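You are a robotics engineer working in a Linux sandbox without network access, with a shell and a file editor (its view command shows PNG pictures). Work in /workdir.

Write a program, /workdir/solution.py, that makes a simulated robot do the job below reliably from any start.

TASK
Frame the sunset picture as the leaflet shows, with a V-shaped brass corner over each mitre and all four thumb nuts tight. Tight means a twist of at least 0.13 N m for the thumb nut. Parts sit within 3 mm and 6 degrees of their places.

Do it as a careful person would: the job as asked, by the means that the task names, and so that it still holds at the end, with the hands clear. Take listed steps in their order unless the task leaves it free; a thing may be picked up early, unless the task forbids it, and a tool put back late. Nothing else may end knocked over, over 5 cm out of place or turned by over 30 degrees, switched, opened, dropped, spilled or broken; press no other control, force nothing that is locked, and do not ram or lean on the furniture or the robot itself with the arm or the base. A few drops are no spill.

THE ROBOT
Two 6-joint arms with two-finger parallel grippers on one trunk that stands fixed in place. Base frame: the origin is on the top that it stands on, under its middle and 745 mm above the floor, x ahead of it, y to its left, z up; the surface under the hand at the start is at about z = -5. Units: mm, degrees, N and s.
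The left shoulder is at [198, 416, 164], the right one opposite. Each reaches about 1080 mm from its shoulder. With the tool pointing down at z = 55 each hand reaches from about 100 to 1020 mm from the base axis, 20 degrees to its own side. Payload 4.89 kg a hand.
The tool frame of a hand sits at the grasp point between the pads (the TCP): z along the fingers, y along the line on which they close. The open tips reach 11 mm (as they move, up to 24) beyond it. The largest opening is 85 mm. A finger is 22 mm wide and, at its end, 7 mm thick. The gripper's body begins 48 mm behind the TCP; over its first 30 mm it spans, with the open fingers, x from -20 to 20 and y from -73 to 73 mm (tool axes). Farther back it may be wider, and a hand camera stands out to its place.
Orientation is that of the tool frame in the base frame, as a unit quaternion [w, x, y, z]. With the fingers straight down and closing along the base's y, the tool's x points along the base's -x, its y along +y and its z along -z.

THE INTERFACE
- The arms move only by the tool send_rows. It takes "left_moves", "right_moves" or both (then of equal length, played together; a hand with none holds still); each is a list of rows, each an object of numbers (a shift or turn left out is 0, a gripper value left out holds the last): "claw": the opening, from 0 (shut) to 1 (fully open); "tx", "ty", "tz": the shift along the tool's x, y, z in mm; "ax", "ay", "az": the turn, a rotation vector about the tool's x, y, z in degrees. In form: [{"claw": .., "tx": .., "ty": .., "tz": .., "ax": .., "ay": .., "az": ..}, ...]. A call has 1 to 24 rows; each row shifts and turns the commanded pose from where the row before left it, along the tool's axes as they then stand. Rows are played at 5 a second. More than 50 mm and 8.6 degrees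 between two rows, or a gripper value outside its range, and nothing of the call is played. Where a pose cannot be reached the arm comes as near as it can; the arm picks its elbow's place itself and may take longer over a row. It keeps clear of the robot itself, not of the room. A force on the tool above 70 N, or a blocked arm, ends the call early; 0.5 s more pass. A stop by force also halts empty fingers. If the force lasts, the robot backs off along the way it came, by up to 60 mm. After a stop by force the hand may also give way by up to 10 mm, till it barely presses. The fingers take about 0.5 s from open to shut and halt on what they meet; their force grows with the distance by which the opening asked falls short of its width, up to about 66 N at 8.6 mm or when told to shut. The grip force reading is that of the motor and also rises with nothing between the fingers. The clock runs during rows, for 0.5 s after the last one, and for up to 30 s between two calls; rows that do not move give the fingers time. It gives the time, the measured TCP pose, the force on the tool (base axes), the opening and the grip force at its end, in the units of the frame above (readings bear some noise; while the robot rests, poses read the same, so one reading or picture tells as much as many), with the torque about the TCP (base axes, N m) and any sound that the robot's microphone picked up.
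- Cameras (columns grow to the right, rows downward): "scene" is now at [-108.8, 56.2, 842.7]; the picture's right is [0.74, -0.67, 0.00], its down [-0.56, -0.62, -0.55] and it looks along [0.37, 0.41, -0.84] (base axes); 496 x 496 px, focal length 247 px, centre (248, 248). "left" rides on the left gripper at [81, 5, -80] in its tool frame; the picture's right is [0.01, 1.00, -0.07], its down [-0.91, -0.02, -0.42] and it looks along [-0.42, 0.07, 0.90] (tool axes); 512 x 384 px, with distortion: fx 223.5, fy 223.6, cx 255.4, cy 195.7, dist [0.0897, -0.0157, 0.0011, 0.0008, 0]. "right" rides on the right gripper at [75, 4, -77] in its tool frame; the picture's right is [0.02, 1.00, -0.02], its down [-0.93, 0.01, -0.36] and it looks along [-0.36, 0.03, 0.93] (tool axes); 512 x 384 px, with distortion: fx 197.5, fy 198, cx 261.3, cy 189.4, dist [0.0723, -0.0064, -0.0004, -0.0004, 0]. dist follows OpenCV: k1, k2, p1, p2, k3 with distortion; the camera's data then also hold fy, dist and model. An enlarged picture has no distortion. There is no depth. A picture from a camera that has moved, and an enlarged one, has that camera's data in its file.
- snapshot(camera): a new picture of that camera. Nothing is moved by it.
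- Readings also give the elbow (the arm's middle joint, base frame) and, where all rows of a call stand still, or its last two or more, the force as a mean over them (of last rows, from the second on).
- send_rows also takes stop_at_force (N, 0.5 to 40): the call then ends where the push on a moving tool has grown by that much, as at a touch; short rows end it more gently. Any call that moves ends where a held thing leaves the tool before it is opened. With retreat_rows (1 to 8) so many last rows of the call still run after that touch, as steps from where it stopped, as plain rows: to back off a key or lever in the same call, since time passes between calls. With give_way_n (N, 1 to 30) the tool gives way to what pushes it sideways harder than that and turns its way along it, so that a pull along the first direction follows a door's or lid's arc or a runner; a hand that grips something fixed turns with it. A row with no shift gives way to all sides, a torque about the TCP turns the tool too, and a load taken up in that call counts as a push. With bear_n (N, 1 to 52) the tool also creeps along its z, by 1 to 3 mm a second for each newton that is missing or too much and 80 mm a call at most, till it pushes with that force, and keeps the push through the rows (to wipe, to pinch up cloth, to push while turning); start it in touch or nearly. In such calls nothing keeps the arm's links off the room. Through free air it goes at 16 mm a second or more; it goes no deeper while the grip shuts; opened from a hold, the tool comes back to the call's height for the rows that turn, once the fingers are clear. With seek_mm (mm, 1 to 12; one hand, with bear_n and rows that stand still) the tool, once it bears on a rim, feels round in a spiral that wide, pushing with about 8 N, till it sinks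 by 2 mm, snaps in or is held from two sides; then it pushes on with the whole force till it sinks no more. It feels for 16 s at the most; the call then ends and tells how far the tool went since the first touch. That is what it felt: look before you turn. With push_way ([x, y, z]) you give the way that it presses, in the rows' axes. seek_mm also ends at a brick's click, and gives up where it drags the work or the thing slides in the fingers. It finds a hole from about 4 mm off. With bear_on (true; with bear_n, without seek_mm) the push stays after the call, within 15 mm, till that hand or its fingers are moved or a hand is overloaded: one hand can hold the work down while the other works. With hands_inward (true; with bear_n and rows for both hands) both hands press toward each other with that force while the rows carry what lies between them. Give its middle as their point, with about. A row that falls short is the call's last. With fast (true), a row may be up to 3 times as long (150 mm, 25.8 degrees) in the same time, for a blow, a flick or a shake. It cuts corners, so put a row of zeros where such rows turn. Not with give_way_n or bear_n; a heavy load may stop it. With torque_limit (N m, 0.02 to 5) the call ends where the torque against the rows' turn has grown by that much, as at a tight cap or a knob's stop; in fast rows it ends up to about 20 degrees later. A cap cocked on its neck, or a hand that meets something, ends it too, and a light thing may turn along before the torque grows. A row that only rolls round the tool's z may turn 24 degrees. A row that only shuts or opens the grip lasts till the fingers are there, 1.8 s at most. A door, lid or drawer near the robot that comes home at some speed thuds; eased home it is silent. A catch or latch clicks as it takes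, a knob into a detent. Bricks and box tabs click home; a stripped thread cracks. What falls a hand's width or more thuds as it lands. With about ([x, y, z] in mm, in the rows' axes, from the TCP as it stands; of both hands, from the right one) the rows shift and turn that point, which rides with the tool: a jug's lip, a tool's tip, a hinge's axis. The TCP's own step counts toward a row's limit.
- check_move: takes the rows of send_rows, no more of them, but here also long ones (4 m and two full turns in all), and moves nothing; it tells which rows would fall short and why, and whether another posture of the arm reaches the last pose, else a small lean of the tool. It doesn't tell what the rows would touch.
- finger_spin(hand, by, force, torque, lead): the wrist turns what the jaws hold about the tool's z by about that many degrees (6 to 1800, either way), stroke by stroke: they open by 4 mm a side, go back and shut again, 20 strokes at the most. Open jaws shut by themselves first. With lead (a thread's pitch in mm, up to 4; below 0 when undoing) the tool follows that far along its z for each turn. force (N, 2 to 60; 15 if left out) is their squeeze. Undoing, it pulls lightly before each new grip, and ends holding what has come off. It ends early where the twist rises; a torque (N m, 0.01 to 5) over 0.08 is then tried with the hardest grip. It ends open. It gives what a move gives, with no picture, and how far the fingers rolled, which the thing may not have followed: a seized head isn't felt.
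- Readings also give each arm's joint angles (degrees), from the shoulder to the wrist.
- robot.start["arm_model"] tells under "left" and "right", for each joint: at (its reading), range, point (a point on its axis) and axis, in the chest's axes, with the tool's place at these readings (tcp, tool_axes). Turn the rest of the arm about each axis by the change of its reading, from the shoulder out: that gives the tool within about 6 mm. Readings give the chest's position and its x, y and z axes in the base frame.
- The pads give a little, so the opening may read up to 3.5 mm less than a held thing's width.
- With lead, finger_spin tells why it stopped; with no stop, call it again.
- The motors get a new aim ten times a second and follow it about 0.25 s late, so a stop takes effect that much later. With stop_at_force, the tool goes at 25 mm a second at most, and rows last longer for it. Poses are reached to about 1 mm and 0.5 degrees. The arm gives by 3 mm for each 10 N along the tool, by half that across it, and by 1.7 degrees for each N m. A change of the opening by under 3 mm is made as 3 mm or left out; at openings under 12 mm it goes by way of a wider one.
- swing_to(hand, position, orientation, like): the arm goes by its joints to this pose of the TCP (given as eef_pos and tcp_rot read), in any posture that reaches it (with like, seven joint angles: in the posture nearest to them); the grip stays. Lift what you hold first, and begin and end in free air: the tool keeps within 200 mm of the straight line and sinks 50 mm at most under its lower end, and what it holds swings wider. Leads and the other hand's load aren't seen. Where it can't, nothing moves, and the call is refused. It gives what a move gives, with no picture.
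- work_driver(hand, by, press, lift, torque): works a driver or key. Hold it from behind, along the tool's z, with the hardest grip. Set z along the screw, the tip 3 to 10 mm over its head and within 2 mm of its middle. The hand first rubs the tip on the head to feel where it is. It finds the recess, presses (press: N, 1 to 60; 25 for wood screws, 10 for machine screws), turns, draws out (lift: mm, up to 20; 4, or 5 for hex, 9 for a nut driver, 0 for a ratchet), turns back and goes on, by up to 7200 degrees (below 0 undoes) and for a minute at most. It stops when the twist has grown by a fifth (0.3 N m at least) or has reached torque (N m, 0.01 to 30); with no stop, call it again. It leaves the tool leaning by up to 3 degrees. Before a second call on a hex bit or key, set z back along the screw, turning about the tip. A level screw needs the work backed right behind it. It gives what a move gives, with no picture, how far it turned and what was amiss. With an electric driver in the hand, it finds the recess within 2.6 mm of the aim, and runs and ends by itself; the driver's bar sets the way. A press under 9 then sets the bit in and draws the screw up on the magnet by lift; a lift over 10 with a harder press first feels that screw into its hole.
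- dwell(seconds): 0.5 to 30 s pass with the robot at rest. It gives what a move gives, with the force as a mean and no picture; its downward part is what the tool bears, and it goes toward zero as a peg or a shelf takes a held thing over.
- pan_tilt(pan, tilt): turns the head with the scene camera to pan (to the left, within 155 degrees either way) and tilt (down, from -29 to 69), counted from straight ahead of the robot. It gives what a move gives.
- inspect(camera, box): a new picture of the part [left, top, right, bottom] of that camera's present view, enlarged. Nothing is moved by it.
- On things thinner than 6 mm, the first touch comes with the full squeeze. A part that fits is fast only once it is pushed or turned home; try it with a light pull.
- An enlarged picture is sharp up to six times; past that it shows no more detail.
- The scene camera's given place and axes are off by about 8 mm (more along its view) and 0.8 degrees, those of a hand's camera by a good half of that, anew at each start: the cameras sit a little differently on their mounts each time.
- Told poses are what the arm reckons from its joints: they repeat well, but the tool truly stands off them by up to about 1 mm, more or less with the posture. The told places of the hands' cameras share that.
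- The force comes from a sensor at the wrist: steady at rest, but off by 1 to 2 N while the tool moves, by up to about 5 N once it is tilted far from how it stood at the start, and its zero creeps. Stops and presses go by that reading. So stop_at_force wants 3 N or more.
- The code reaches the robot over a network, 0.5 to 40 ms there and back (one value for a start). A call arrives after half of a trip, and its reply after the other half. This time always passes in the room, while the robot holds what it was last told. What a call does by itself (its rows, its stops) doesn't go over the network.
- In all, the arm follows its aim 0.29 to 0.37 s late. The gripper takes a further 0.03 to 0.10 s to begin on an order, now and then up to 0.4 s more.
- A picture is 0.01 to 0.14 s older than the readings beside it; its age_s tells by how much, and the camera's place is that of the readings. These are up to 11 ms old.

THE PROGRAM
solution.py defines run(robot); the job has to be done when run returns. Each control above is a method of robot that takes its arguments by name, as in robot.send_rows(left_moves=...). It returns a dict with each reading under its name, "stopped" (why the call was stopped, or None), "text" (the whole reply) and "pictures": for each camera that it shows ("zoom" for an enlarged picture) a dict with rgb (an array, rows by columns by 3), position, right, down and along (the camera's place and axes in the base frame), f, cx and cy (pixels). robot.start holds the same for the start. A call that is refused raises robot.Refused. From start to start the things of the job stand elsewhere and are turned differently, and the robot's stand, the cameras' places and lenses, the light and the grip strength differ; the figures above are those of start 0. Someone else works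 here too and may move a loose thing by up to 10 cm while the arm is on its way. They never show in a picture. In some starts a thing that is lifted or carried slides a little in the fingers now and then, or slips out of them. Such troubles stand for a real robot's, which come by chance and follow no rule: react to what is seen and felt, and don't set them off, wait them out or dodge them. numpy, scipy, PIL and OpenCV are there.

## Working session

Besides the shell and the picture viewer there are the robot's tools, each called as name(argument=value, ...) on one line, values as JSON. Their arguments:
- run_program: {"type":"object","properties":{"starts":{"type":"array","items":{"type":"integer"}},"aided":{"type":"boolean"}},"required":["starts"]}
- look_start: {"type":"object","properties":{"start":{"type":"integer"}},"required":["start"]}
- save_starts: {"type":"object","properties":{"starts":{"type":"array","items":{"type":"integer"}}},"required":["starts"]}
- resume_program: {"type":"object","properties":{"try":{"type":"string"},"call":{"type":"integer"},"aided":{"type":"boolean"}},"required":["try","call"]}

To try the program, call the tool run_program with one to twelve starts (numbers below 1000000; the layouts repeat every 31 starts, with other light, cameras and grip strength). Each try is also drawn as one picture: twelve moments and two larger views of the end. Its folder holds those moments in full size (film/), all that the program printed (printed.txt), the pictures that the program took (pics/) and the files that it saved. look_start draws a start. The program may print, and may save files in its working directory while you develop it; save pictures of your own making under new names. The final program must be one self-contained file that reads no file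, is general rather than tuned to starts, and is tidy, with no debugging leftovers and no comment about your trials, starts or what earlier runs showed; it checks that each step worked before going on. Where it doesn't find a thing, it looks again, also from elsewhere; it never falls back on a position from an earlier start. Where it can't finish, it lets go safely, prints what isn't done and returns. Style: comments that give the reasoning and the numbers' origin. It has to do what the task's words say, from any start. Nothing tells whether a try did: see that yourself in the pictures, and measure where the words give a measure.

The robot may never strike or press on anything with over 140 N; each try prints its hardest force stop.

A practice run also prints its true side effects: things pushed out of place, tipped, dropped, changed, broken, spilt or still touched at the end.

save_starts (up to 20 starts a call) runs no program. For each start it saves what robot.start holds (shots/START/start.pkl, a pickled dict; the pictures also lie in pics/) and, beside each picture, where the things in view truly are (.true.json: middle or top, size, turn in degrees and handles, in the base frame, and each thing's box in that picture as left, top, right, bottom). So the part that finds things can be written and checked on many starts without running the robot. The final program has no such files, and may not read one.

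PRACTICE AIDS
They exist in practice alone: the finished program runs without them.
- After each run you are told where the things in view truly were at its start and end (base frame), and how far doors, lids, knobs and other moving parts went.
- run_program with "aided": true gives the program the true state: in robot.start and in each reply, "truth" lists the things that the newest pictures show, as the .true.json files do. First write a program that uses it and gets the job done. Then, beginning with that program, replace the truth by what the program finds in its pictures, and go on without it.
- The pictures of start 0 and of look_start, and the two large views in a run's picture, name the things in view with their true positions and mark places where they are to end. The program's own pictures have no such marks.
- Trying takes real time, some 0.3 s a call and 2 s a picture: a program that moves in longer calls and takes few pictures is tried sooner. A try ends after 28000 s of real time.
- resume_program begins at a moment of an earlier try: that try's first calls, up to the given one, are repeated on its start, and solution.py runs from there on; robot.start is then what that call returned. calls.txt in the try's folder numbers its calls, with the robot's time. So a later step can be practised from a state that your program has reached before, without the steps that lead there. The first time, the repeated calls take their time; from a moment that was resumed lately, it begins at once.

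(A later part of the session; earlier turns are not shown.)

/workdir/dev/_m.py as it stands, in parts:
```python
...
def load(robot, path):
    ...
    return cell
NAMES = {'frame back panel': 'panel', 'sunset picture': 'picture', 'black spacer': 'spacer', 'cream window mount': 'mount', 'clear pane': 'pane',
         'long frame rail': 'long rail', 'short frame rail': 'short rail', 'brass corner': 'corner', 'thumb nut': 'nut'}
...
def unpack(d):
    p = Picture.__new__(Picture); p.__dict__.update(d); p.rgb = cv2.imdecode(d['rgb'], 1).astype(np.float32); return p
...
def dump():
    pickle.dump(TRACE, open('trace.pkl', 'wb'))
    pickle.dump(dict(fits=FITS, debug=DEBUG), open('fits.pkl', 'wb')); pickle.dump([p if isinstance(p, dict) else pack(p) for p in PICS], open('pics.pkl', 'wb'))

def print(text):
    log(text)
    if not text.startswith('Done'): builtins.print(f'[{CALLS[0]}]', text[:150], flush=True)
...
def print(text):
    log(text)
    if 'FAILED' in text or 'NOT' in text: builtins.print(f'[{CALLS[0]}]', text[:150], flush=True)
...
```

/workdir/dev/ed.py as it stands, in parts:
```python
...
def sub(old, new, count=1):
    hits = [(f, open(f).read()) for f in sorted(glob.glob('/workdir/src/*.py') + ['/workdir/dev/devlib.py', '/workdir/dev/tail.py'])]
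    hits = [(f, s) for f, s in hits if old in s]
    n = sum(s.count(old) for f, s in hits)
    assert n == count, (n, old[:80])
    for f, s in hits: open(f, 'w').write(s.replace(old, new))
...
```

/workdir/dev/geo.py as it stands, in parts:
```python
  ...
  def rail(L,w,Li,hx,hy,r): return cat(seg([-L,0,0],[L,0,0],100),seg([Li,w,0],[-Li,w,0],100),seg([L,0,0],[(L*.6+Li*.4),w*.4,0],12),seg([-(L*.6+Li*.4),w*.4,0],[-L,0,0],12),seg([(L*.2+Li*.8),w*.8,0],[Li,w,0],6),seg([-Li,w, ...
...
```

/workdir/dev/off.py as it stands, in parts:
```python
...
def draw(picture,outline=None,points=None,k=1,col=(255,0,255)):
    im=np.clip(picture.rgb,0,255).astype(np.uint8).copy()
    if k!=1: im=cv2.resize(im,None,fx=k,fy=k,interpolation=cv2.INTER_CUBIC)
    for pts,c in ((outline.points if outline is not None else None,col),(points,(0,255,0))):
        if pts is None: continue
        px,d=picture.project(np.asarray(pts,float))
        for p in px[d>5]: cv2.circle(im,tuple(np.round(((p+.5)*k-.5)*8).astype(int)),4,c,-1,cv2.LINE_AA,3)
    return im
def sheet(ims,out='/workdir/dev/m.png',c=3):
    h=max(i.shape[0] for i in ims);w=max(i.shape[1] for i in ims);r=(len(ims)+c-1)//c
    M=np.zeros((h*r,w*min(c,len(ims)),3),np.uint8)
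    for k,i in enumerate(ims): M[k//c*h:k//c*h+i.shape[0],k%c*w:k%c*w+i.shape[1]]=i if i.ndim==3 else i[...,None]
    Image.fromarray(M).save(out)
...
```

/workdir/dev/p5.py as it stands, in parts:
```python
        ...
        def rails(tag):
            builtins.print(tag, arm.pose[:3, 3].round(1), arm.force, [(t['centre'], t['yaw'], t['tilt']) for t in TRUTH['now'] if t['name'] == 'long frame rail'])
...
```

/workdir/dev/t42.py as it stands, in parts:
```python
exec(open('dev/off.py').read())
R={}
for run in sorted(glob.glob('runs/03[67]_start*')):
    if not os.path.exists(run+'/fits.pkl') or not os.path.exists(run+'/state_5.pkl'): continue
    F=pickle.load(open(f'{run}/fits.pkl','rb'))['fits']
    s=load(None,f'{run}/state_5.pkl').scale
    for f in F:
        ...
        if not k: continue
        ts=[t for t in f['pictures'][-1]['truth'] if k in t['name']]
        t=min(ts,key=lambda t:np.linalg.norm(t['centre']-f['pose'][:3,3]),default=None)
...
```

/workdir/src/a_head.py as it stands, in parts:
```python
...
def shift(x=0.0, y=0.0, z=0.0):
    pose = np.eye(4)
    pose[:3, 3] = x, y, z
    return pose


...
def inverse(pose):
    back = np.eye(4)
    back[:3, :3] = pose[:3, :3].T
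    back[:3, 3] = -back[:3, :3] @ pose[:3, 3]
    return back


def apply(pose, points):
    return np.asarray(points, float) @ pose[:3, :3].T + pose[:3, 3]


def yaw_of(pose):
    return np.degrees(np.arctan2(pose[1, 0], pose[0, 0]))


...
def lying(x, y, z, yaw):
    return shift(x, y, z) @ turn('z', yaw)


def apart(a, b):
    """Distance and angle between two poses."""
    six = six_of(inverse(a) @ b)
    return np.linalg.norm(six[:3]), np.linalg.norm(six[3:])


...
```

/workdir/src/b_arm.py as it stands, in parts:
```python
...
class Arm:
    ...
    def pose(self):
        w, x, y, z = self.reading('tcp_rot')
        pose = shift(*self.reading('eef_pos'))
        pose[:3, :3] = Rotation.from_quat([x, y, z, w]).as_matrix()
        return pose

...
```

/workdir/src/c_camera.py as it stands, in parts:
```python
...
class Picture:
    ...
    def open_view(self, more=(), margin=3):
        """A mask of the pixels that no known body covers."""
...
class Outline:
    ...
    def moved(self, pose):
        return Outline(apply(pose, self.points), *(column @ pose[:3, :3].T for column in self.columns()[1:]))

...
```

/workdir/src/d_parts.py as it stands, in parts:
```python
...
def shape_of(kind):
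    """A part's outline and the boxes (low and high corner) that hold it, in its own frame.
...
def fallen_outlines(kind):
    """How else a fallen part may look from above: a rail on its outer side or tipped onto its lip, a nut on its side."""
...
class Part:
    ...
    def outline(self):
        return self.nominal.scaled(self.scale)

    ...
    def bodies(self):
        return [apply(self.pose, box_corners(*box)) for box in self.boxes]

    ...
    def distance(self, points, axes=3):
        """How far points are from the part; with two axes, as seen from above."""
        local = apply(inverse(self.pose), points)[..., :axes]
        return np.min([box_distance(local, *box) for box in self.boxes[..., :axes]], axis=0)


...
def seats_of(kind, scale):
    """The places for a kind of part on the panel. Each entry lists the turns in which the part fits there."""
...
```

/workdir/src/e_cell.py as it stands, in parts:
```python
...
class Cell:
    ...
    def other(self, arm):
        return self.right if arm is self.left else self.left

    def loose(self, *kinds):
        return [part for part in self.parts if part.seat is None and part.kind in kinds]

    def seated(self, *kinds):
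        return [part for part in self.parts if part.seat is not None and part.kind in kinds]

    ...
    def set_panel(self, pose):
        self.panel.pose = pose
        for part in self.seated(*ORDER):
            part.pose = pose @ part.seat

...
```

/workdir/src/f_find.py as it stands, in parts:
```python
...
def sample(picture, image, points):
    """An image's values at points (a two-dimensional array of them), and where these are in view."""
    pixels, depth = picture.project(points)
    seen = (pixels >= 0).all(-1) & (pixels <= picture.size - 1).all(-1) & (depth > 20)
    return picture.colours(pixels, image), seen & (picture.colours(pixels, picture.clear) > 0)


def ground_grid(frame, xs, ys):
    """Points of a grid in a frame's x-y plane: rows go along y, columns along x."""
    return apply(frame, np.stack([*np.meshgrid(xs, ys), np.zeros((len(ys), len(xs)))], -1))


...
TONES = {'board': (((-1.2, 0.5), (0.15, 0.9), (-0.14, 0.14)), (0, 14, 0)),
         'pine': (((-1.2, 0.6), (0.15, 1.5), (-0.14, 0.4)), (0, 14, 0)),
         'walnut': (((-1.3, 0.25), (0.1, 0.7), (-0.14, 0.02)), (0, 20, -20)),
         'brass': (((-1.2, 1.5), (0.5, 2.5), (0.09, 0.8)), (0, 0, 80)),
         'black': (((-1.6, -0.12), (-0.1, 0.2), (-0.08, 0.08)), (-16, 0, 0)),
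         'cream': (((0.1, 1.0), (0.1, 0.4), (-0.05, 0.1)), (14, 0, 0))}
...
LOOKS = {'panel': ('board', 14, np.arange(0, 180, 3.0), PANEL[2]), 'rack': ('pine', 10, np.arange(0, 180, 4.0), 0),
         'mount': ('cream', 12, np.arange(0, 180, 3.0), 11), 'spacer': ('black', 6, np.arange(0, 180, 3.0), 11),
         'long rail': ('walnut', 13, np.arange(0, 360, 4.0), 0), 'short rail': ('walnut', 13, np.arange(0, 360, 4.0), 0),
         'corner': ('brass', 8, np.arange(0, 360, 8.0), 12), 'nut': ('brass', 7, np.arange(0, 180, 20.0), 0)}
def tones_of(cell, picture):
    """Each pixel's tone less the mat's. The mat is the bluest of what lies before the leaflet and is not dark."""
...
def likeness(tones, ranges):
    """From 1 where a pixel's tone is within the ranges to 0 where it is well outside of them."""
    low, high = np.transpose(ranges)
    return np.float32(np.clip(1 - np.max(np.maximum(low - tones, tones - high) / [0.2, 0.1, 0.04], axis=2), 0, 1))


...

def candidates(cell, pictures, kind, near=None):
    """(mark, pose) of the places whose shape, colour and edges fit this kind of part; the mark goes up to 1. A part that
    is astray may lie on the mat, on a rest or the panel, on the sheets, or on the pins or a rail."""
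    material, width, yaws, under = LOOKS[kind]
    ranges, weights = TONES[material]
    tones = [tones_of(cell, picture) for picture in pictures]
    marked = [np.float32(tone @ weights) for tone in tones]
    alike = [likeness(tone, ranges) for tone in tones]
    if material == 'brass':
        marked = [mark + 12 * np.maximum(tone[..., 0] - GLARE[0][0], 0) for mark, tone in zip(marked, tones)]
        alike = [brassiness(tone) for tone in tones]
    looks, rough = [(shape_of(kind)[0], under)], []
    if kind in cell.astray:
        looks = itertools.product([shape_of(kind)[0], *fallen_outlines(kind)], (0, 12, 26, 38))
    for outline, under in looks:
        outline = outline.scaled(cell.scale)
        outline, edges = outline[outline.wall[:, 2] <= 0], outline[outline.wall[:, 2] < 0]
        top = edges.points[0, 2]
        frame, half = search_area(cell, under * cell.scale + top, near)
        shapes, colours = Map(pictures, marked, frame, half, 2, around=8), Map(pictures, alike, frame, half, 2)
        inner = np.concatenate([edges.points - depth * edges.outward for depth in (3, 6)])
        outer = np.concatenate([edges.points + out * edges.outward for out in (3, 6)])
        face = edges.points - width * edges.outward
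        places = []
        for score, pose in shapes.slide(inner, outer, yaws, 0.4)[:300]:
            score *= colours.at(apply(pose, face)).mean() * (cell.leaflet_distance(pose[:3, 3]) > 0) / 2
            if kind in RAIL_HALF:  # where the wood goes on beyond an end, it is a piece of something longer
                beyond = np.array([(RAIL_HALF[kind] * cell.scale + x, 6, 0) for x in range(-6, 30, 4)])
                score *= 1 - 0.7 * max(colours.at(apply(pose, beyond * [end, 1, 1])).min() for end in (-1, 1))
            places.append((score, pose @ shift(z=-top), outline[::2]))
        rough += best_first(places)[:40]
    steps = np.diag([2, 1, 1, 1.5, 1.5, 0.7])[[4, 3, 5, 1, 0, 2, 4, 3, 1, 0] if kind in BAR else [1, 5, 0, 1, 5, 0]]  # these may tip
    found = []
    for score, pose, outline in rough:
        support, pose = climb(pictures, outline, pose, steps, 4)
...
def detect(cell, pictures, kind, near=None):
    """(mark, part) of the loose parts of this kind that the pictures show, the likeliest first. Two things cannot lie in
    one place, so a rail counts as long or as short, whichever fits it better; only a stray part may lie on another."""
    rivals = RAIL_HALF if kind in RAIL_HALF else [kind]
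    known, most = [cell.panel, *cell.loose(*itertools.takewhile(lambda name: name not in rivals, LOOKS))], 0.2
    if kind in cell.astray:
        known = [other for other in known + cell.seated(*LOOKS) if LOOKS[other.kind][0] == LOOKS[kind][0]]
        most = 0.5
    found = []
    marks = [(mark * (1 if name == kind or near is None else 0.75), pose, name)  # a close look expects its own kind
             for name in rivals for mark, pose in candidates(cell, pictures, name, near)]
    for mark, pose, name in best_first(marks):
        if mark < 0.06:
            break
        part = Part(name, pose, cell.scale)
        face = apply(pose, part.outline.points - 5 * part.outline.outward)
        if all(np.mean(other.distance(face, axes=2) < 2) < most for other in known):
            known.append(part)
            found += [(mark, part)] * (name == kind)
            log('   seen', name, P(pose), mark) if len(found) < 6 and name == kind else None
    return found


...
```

```bash
cd /workdir && cat > dev/t43.py <<'E'
exec(open('dev/off.py').read())
R={}; ims=[]
for run in sorted(glob.glob('runs/037_start*')):
    if not os.path.exists(run+'/fits.pkl') or not os.path.exists(run+'/state_5.pkl'): continue
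    F=pickle.load(open(f'{run}/fits.pkl','rb'))['fits']
    cell=load(None,f'{run}/state_5.pkl'); s=cell.scale; last=[]
    for f in F:
        if f['spread'][0]!=4 or round(f['outline'][0][0,2]/s)!=22: continue
        ts=[t for t in f['pictures'][-1]['truth'] if 'rail' in t['name']]
        t=min(ts,key=lambda t:np.linalg.norm(t['centre']-f['pose'][:3,3]),default=None)
        c='false' if t is None or np.linalg.norm((t['centre']-f['pose'][:3,3])[:2])>20 else 'fallen' if t['tilt']>20 else 'up'
        ps=[unpack(d) for d in f['pictures']]; half=f['outline'][0][:,0].max()
        pts=ground_grid(f['pose']@shift(z=12),np.arange(-half+20,half-20,4),np.arange(-3,10,3))
        v=[sample(p,likeness(tones_of(cell,p),TONES['walnut'][0]),pts) for p in ps]
        w=sum((a*b).sum() for a,b in v)/sum(b.sum() for a,b in v)
        R.setdefault(c,[]).append(round(float(w),2))
        if c=='false' and not any(np.linalg.norm(l-f['pose'][:3,3])<25 for l in last):
            last.append(f['pose'][:3,3]); im=cv2.resize(draw(ps[-1],points=apply(f['pose'],f['outline'][0])),(320,240),interpolation=cv2.INTER_AREA); cv2.putText(im,f"{run[-3:]}:{f['call']} {w:.2f}",(3,14),0,.5,(255,255,0)); ims.append(im)
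for k in sorted(R): print(k,sorted(R[k])[:30])
sheet(ims[:16],c=4)
E
python3 dev/t43.py
```

```text
fallen [0.64, 0.67, 0.72, 0.73, 0.74, 0.76, 0.77, 0.77, 0.78, 0.83, 0.9, 0.93, 0.94, 0.94, 0.96, 0.96, 0.96, 0.97, 0.97, 0.97, 0.97, 0.98, 0.98, 0.98, 0.98, 0.98, 0.98, 0.98, 0.99, 0.99]
false [0.49, 0.5, 0.52, 0.52, 0.53, 0.54, 0.57, 0.57, 0.57, 0.61, 0.64, 0.72, 0.73, 0.74, 0.79, 0.79, 0.8, 0.89, 0.9, 0.91, 0.91, 0.91, 0.92, 0.92, 0.93, 0.93, 0.93, 0.94, 0.94]
up [0.89, 0.97, 0.98, 0.99, 0.99, 0.99, 0.99, 0.99, 0.99, 0.99, 0.99, 0.99, 0.99, 0.99, 0.99, 0.99, 0.99, 0.99, 0.99, 0.99, 0.99, 0.99, 0.99, 0.99, 1.0, 1.0, 1.0, 1.0, 1.0, 1.0]
```

View /workdir/dev/m.png

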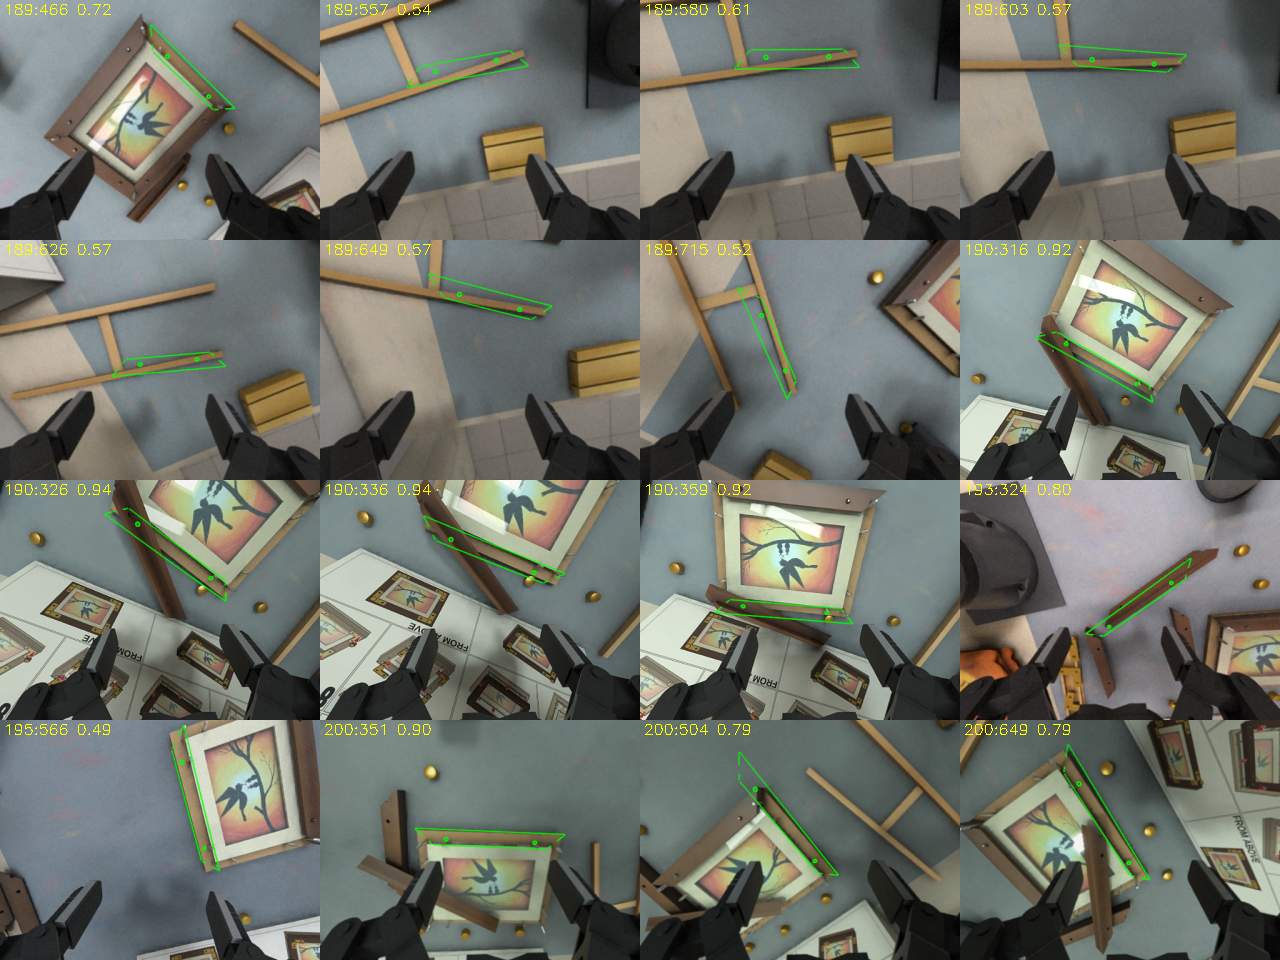

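```bash
cd /workdir && cat > dev/t44.py <<'E'
# builds dev/stray.pkl: picture pairs with a fallen rail near the middle
exec(open('dev/off.py').read())
cases=[]
for run in sorted(glob.glob('runs/03[67]_start*')+glob.glob('runs/0[4-9]*_start*')+glob.glob('runs/03[89]_start*')):
    if not os.path.exists(run+'/pics.pkl') or not os.path.exists(run+'/state_7.pkl'): continue
    pics=[p for p in pickle.load(open(run+'/pics.pkl','rb')) if p['distortion'].any()]
    states=sorted((pickle.load(open(f,'rb'))['calls'],f) for f in glob.glob(run+'/state_[0-9]*.pkl'))
    done=[]
    for a,b in zip(pics,pics[1:]):
        if not(80<np.linalg.norm(a['pose'][:3,3]-b['pose'][:3,3])<250 and abs(a['pose'][2,3]-b['pose'][2,3])<6 and 225<a['pose'][2,3]<300 and b['call']-a['call']<7): continue
        mid=np.mean([p['pose'][:3,3]-(d:=p['pose'][:3,:3]@[0,-.174,.985])*240/d[2] for p in (a,b)],0)
        for t in b['truth']:
            if 'rail' in t['name'] and t['tilt']>20 and np.linalg.norm((t['centre']-mid)[:2])<170:
                if sum(np.linalg.norm(d-t['centre'])<30 for d in done)>1: continue
                if t['centre'][2]<12 and len(done)>3: continue
                done.append(np.array(t['centre']))
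                cases.append(dict(run=run,state=[f for c,f in states if c<a['call']][-1],pics=[a,b],t=t,mid=mid))
pickle.dump(cases,open('dev/stray.pkl','wb')); print(len(cases))
E
cat > dev/t45.py <<'E'
exec(open('dev/off.py').read())
if len(sys.argv)>1 and sys.argv[1].endswith('.py'): exec(open(sys.argv[1]).read())
ims=[]; out=[]
for c in pickle.load(open('dev/stray.pkl','rb')):
    cell=load(None,c['state']); s=cell.scale; t=c['t']; kind=NAMES[t['name']]; cell.astray={kind}; cell.mistaken=[]
    ps=[unpack(d) for d in c['pics']]
    for p in [x for x in ps[1].truth if 'back panel' in x['name']]:
        cell.set_panel(min((lying(*p['centre'][:2],cell.panel.pose[2,3],p['yaw']+k) for k in (0,180)),key=lambda T:apart(T,cell.panel.pose)[1]))
    found=detect(cell,ps,kind,c['mid'])
    ups=[np.array(x['centre']) for x in ps[1].truth if x['name']==t['name'] and x['tilt']<20]
    found=[(m,p) for m,p in found if not any(np.linalg.norm((u-p.centre)[:2])<15 for u in ups)]
    ok=[(m,p) for m,p in found if np.linalg.norm((p.centre-t['centre'])[:2])<22 and abs((yaw_of(p.pose)-t['yaw']+90)%180-90)<8][:1]
    bad=[(m,p) for m,p in found if not ok or p is not ok[0][1]][:1]
    err=(apply(inverse(ok[0][1].pose),t['centre'])-[0,3*s,11*s]).round().astype(int) if ok else ''
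    good=ok and (not bad or ok[0][0]>1.5*bad[0][0])
    out.append(f"{c['run'][-3:]}:{ps[1].call} z{t['centre'][2]:.0f} {ok[0][0] if ok else 0:.2f}/{bad[0][0] if bad else 0:.2f}{'' if good else '!'} {err}")
    if not good:
        im=cv2.resize(draw(ps[1],bad[0][1].outline.moved(bad[0][1].pose) if bad else None,ok[0][1].outline.moved(ok[0][1].pose).points if ok else None),(320,240),interpolation=cv2.INTER_AREA); cv2.putText(im,out[-1][:22],(3,14),0,.5,(255,255,0)); ims.append(im)
print(' | '.join(out)); print(len(ims),'bad of',len(out)); ims and sheet(ims[:12],c=4)
E
python3 dev/t44.py; time python3 dev/t45.py
```

```text
26
187:277 z28 0.15/0.13! [ 5 -7 -2] | 187:283 z28 0.16/0.18! [ 4 -1 -2] | 187:314 z2 0.28/0.00 [  0  -1 -15] | 187:338 z2 0.25/0.08 [  1   3 -15] | 189:345 z7 0.18/0.11 [1 0 2] | 189:351 z7 0.14/0.16! [-5 -4  2] | 190:310 z35 0.07/0.16! [ 9  0 13] | 190:313 z35 0.11/0.28! [ 3  4 25] | 190:336 z37 0.12/0.17! [ 4 -5  2] | 190:359 z36 0.16/0.17! [15  9 14] | 190:382 z19 0.37/0.35! [ 3 -3  9] | 190:430 z20 0.17/0.27! [ 6 -1 10] | 191:270 z3 0.21/0.14 [  0   3 -17] | 191:280 z3 0.23/0.07 [  0   4 -17] | 191:286 z3 0.19/0.15! [ -2   0 -17] | 191:340 z3 0.34/0.11 [ 3  6 -5] | 193:287 z5 0.19/0.13! [ -1   4 -16] | 193:293 z5 0.17/0.11 [ 0  0 -4] | 193:318 z5 0.00/0.09!  | 193:324 z5 0.14/0.09 [-1 -1 -4] | 195:286 z4 0.29/0.09 [ 1 -4 -4] | 195:296 z4 0.28/0.11 [ -2   0 -15] | 195:319 z4 0.28/0.11 [ 0  0 -4] | 195:344 z4 0.19/0.23! [ -1   4 -15] | 200:345 z27 0.11/0.32! [ 3 -2 -2] | 200:351 z27 0.16/0.38! [-1  9 -2]
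15 bad of 26
real	3m11.675s
user	3m10.415s
sys	0m0.731s
```

View /workdir/dev/m.png

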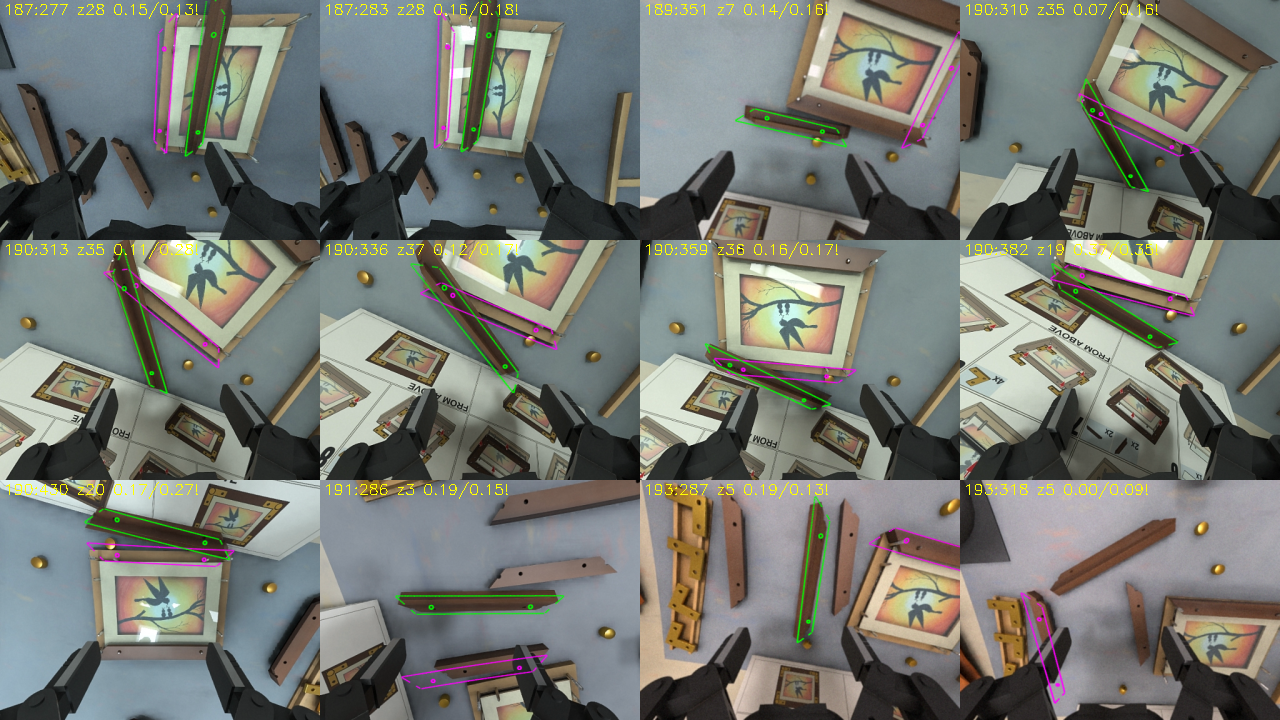

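```bash
cd /workdir && cp -r src old/src_ctx8 && cat dev/ed.py && cat > /tmp/e1.py <<'E'
exec(open('/workdir/dev/ed.py').read())
sub('''def candidates(cell, pictures, kind, near=None):
    """(mark, pose) of the places whose shape, colour and edges fit this kind of part; the mark goes up to 1. A part that
    is astray may lie on the mat, on a rest or the panel, on the sheets, or on the pins or a rail."""
''','''def look_alikes(cell, kind):
    """The bodies of known things that could pass for a stray part of this kind. The panel's margins pass for rails."""
    materials = LOOKS[kind][0], 'pine'
    things = [other for other in cell.loose(*LOOKS.keys() - {kind}) + cell.seated(*LOOKS) if LOOKS[other.kind][0] in materials]
    things += [Part(name, cell.panel.pose @ seat @ shift(z=-8), cell.scale)
               for name in RAIL_HALF if kind in RAIL_HALF for seat, in seats_of(name, cell.scale)]
    return [body for thing in things for body in thing.bodies()]


def candidates(cell, pictures, kind, near=None):
    """(mark, pose) of the places whose shape, colour and edges fit this kind of part; the mark goes up to 1. A part that
    is astray may lie on the mat, on a rest or the panel, on the sheets, or on the pins or a rail."""
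''')
sub('''        looks = itertools.product([shape_of(kind)[0], *fallen_outlines(kind)], (0, 12, 26, 38))
''','''        looks = itertools.product([shape_of(kind)[0], *fallen_outlines(kind)], (0, 12, 27, 38))
        alike = [like * np.float32(0.15 + 0.85 * picture.open_view(look_alikes(cell, kind), 1))
                 for like, picture in zip(alike, pictures)]
''')
sub('''            if kind in RAIL_HALF:  # where the wood goes''','''            if under > 20 and cell.panel.distance(apply(pose, face), axes=2).min() > 0:  # little else is so high
                score *= 0.6
            if kind in RAIL_HALF:  # where the wood goes''')
sub('''    rivals = RAIL_HALF if kind in RAIL_HALF else [kind]
''','''    rivals = RAIL_HALF if kind in RAIL_HALF.keys() - cell.astray else [kind]
''')
sub('''        known = [other for other in known + cell.seated(*LOOKS) if LOOKS[other.kind][0] == LOOKS[kind][0]]
        most = 0.5
''','''        known, most = cell.seated(kind), 0.5
''')
E
python3 /tmp/e1.py; sed -n 64,68p src/c_camera.py; time python3 dev/t45.py
```

```text
import glob
def sub(old, new, count=1):
    hits = [(f, open(f).read()) for f in sorted(glob.glob('/workdir/src/*.py') + ['/workdir/dev/devlib.py', '/workdir/dev/tail.py'])]
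    hits = [(f, s) for f, s in hits if old in s]
    n = sum(s.count(old) for f, s in hits)
    assert n == count, (n, old[:80])
    for f, s in hits: open(f, 'w').write(s.replace(old, new))
def block(first, until, new):
    """replace from `first` up to (not including) `until`"""
    hits = [(f, open(f).read()) for f in sorted(glob.glob('/workdir/src/*.py'))]
    hits = [(f, s) for f, s in hits if first in s]
    assert len(hits) == 1 and hits[0][1].count(first) == 1, first
    f, s = hits[0]; a = s.index(first); b = s.index(until, a + 1) if until else len(s)
    open(f, 'w').write(s[:a] + new + s[b:])
            if (depth > 5).sum() > 2:
                cv2.fillConvexPoly(mask, cv2.convexHull(np.round(pixels[depth > 5]).astype(np.int32)), 0)
        return cv2.erode(mask, np.ones((2 * margin + 1,) * 2, np.uint8), borderValue=0)


187:277 z28 0.15/0.00 [ 3 -7 -3] | 187:283 z28 0.12/0.06 [ 4 -1 -3] | 187:314 z2 0.28/0.00 [  0  -1 -15] | 187:338 z2 0.25/0.00 [  1   3 -15] | 189:345 z7 0.18/0.07 [1 0 2] | 189:351 z7 0.14/0.07 [-5 -4  2] | 190:310 z35 0.00/0.07!  | 190:313 z35 0.10/0.00 [21  5 -1] | 190:336 z37 0.09/0.00 [ 1  3 -9] | 190:359 z36 0.11/0.07! [15  9 14] | 190:382 z19 0.35/0.00 [ 3 -3  9] | 190:430 z20 0.18/0.00 [ 6 -1 10] | 191:270 z3 0.21/0.14 [  0   3 -17] | 191:280 z3 0.23/0.07 [  0   4 -17] | 191:286 z3 0.18/0.08 [ -2   0 -17] | 191:340 z3 0.33/0.15 [ 3  6 -5] | 193:287 z5 0.19/0.00 [ -1   4 -16] | 193:293 z5 0.17/0.07 [ 0  0 -4] | 193:318 z5 0.20/0.00 [ 2 -2 -4] | 193:324 z5 0.19/0.07 [  0   2 -16] | 195:286 z4 0.29/0.08 [ 1 -4 -4] | 195:296 z4 0.28/0.11 [ -2   0 -15] | 195:319 z4 0.28/0.07 [ 0  0 -4] | 195:344 z4 0.19/0.00 [ -1   4 -15] | 200:345 z27 0.10/0.00 [ 4 -7 -3] | 200:351 z27 0.10/0.00 [-2  7 -3]
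2 bad of 26
real	2m59.634s
user	2m58.882s
sys	0m0.620s
```

```bash
cd /workdir && grep -n "def take_stock" -A32 src/g_survey.py | cut -d- -f2- | cut -c1-150; grep -n "def find_panel_again" -A22 src/g_survey.py | cut -d- -f2-; sed -n 29,104p src/h_sheets.py
```

```text
71:def take_stock(cell, pictures):
    """Replaces what was known of the loose parts by what these pictures show."""
    cell.parts = cell.seated(*ORDER) + cell.loose('pane')
    if not cell.seated('picture'):
        found = picture_candidates(cell, pictures)
        if not found:
            raise Trouble('the picture is not in sight')
        log('   seen picture', P(found[0][1]), found[0][0])
        note_picture(cell, found[0][1])
    cell.carry = CARRY
    for kind in LOOKS:
        if kind in ORDER and cell.free_seats(kind):
            cell.parts += [part for _, part in detect(cell, pictures, kind)[:len(cell.free_seats(kind))]]


def note_picture(cell, pose):
    """The pane hardly shows. Until the rack has been seen whole, the arms reckon with one on either side."""
    cell.parts = [part for part in cell.parts if part.kind not in ('picture', 'pane')]
    cell.parts += [Part(kind, pose @ shift(z=side * SLOT_GAP * cell.scale), cell.scale)
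                   for kind, side in (('picture', 0), ('pane', -1), ('pane', 1))]
    cell.slot = pose[:3, 3]
    cell.choose_parking()


def frame_outline(cell):
    """The edges that show where the panel is, in its frame: its own, and those of the parts that cover them."""
    outline = cell.panel.outline
    for sheet in [part for part in cell.seated('picture', *BAR) if part.done][-1:]:  # it has play, so it counts for less
        outline += sheet.outline[::2].moved(sheet.seat)
    for rail in cell.seated(*RAIL_HALF):
        outline = outline[apply(inverse(rail.seat), outline.points)[:, 1] < -RAIL_IN * cell.scale - 8]
    for rail in cell.seated(*RAIL_HALF):  # without their mitres; the sheets keep them at the outer end of their play
        edges = rail.outline
155:def find_panel_again(cell, arm):
    old, outline = cell.panel.pose, frame_outline(cell)[::3]
    pictures, found = cell.view(arm, old[:3, 3], 330), []
    for pose in [old] + [pose for _, pose in candidates(cell, pictures, 'panel', old[:3, 3])[:4]]:
        pose = pose @ turn('z', 180 * (apart(old, pose)[1] > 90))
        found.append(climb(pictures, outline, pose, np.diag([2, 2, 0, 0, 0, 0.7])[[5, 0, 1, 5, 0, 1]], 12))
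    if not measure_panel(cell, pictures, best_first(found)[0][1], (6, 3, 2)):
        raise Trouble('the back panel is not where it was')
    return pictures
def ease_home(arm, height, force):
    """Wiggles in growing circles until the tool gets under this height."""
    for radius in (0.4, 1.2, 2.2, 3.2):
        arm.wiggle(radius, force)
        log('wiggle', radius, arm.pose[2, 3] - height + 1.8, arm.force)
        if arm.pose[2, 3] < height:
            break


def note_seated(cell, part, seat):
    part.seat, part.pose = seat, cell.panel.pose @ seat
    cell.parts.append(part)


def fingertips(cell, places, yaws=(0, 90, 180, 270)):
    """An arm, and its shut tool's poses with the tips' lowest edge at these places; no poses if they are out of reach.
    The tool takes the nearest of the turns that leaves the arm room, and leans from or toward the base if need be."""
    options = itertools.product((0, 15, -15, 30, -30), cell.arms)
    for lean, arm in sorted(options, key=lambda option: abs(option[0]) + 20 * (option[1] is not cell.working)):
        heading = turn('z', cell.heading(arm, places[0][:3, 3]))
        tilt, runs = heading @ turn('y', lean) @ inverse(heading), []
        for yaw in yaws:
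            tool = tilt @ lying(0, 0, tip_reach(0), yaw_of(places[0]) + yaw) @ DOWN
            runs.append([shift(*place[:3, 3] + [0, 0, np.abs(tool[2, :2]) @ TIPS]) @ tool for place in places])
        for tools in sorted(runs, key=lambda tools: apart(tools[0], arm.aim)[1]):
            if cell.ease(arm, [*tools, shift(z=50) @ tools[0]]) > 3:
                cell.change_to(arm)
                return arm, tools
    return cell.working, []


def feel(cell, place, depth=6.0):
    """How much higher than this place the shut fingers touch something; not a number if it is out of reach."""
    arm, tools = fingertips(cell, [place])
    if not tools:
        return np.nan
    cell.travel(arm, shift(z=38) @ tools[0], opening=0)
    arm.lower(shift(z=-depth) @ tools[0], force=3)
    height = arm.pose[2, 3] - tools[0][2, 3]
    log('touch', height, round(tilt_of(tools[0])))
    arm.rise(40)
    return height


def nudge(cell, part, side):
    """Pushes a sheet that rides on the pins of one side (0: its +y side) in, up to where its edge belongs."""
    edge = part.pose @ turn('z', 90 * side) @ shift(0, SHEET[1 - side % 2] * part.scale + TIPS[0], 1.5)
    for run_up in (70, 45, 20):
        arm, tools = fingertips(cell, [edge @ shift(y=run_up), edge], (90, 270))
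        if tools:
            cell.travel(arm, shift(z=50) @ tools[0], opening=0)
            if arm.lower(tools[0], force=3):
                arm.line(shift(z=2) @ arm.aim)
            arm.lower(shift(z=arm.aim[2, 3] - tools[1][2, 3]) @ tools[1], force=5)
            arm.line(shift(*3 * edge[:3, 1]) @ arm.aim)
            arm.rise(50)
            find_panel_again(cell, arm)
            return


def check_sheet(cell, part, places):
    """Feels that a sheet lies flat between the pins. If it doesn't, it is pushed in from one side after the other."""
    for side in (0, 1, 3, 2, 0, 1, 3, 2):
        heights = np.array([feel(cell, part.pose @ shift(*place, THICKNESS[part.kind] * part.scale)) for place in places])
        if all(heights < -2):
            raise cell.forget(part, 'is not on the panel')
        part.done = not any(np.abs(heights) > 2)
        if part.done:
            return
        nudge(cell, part, side)
    if part.kind in BAR:  # unlike picture and pane, these can be taken up again
        part.seat = None
        cell.astray.add(part.kind)
    raise Trouble(f'the {part.kind} does not lie flat')
```

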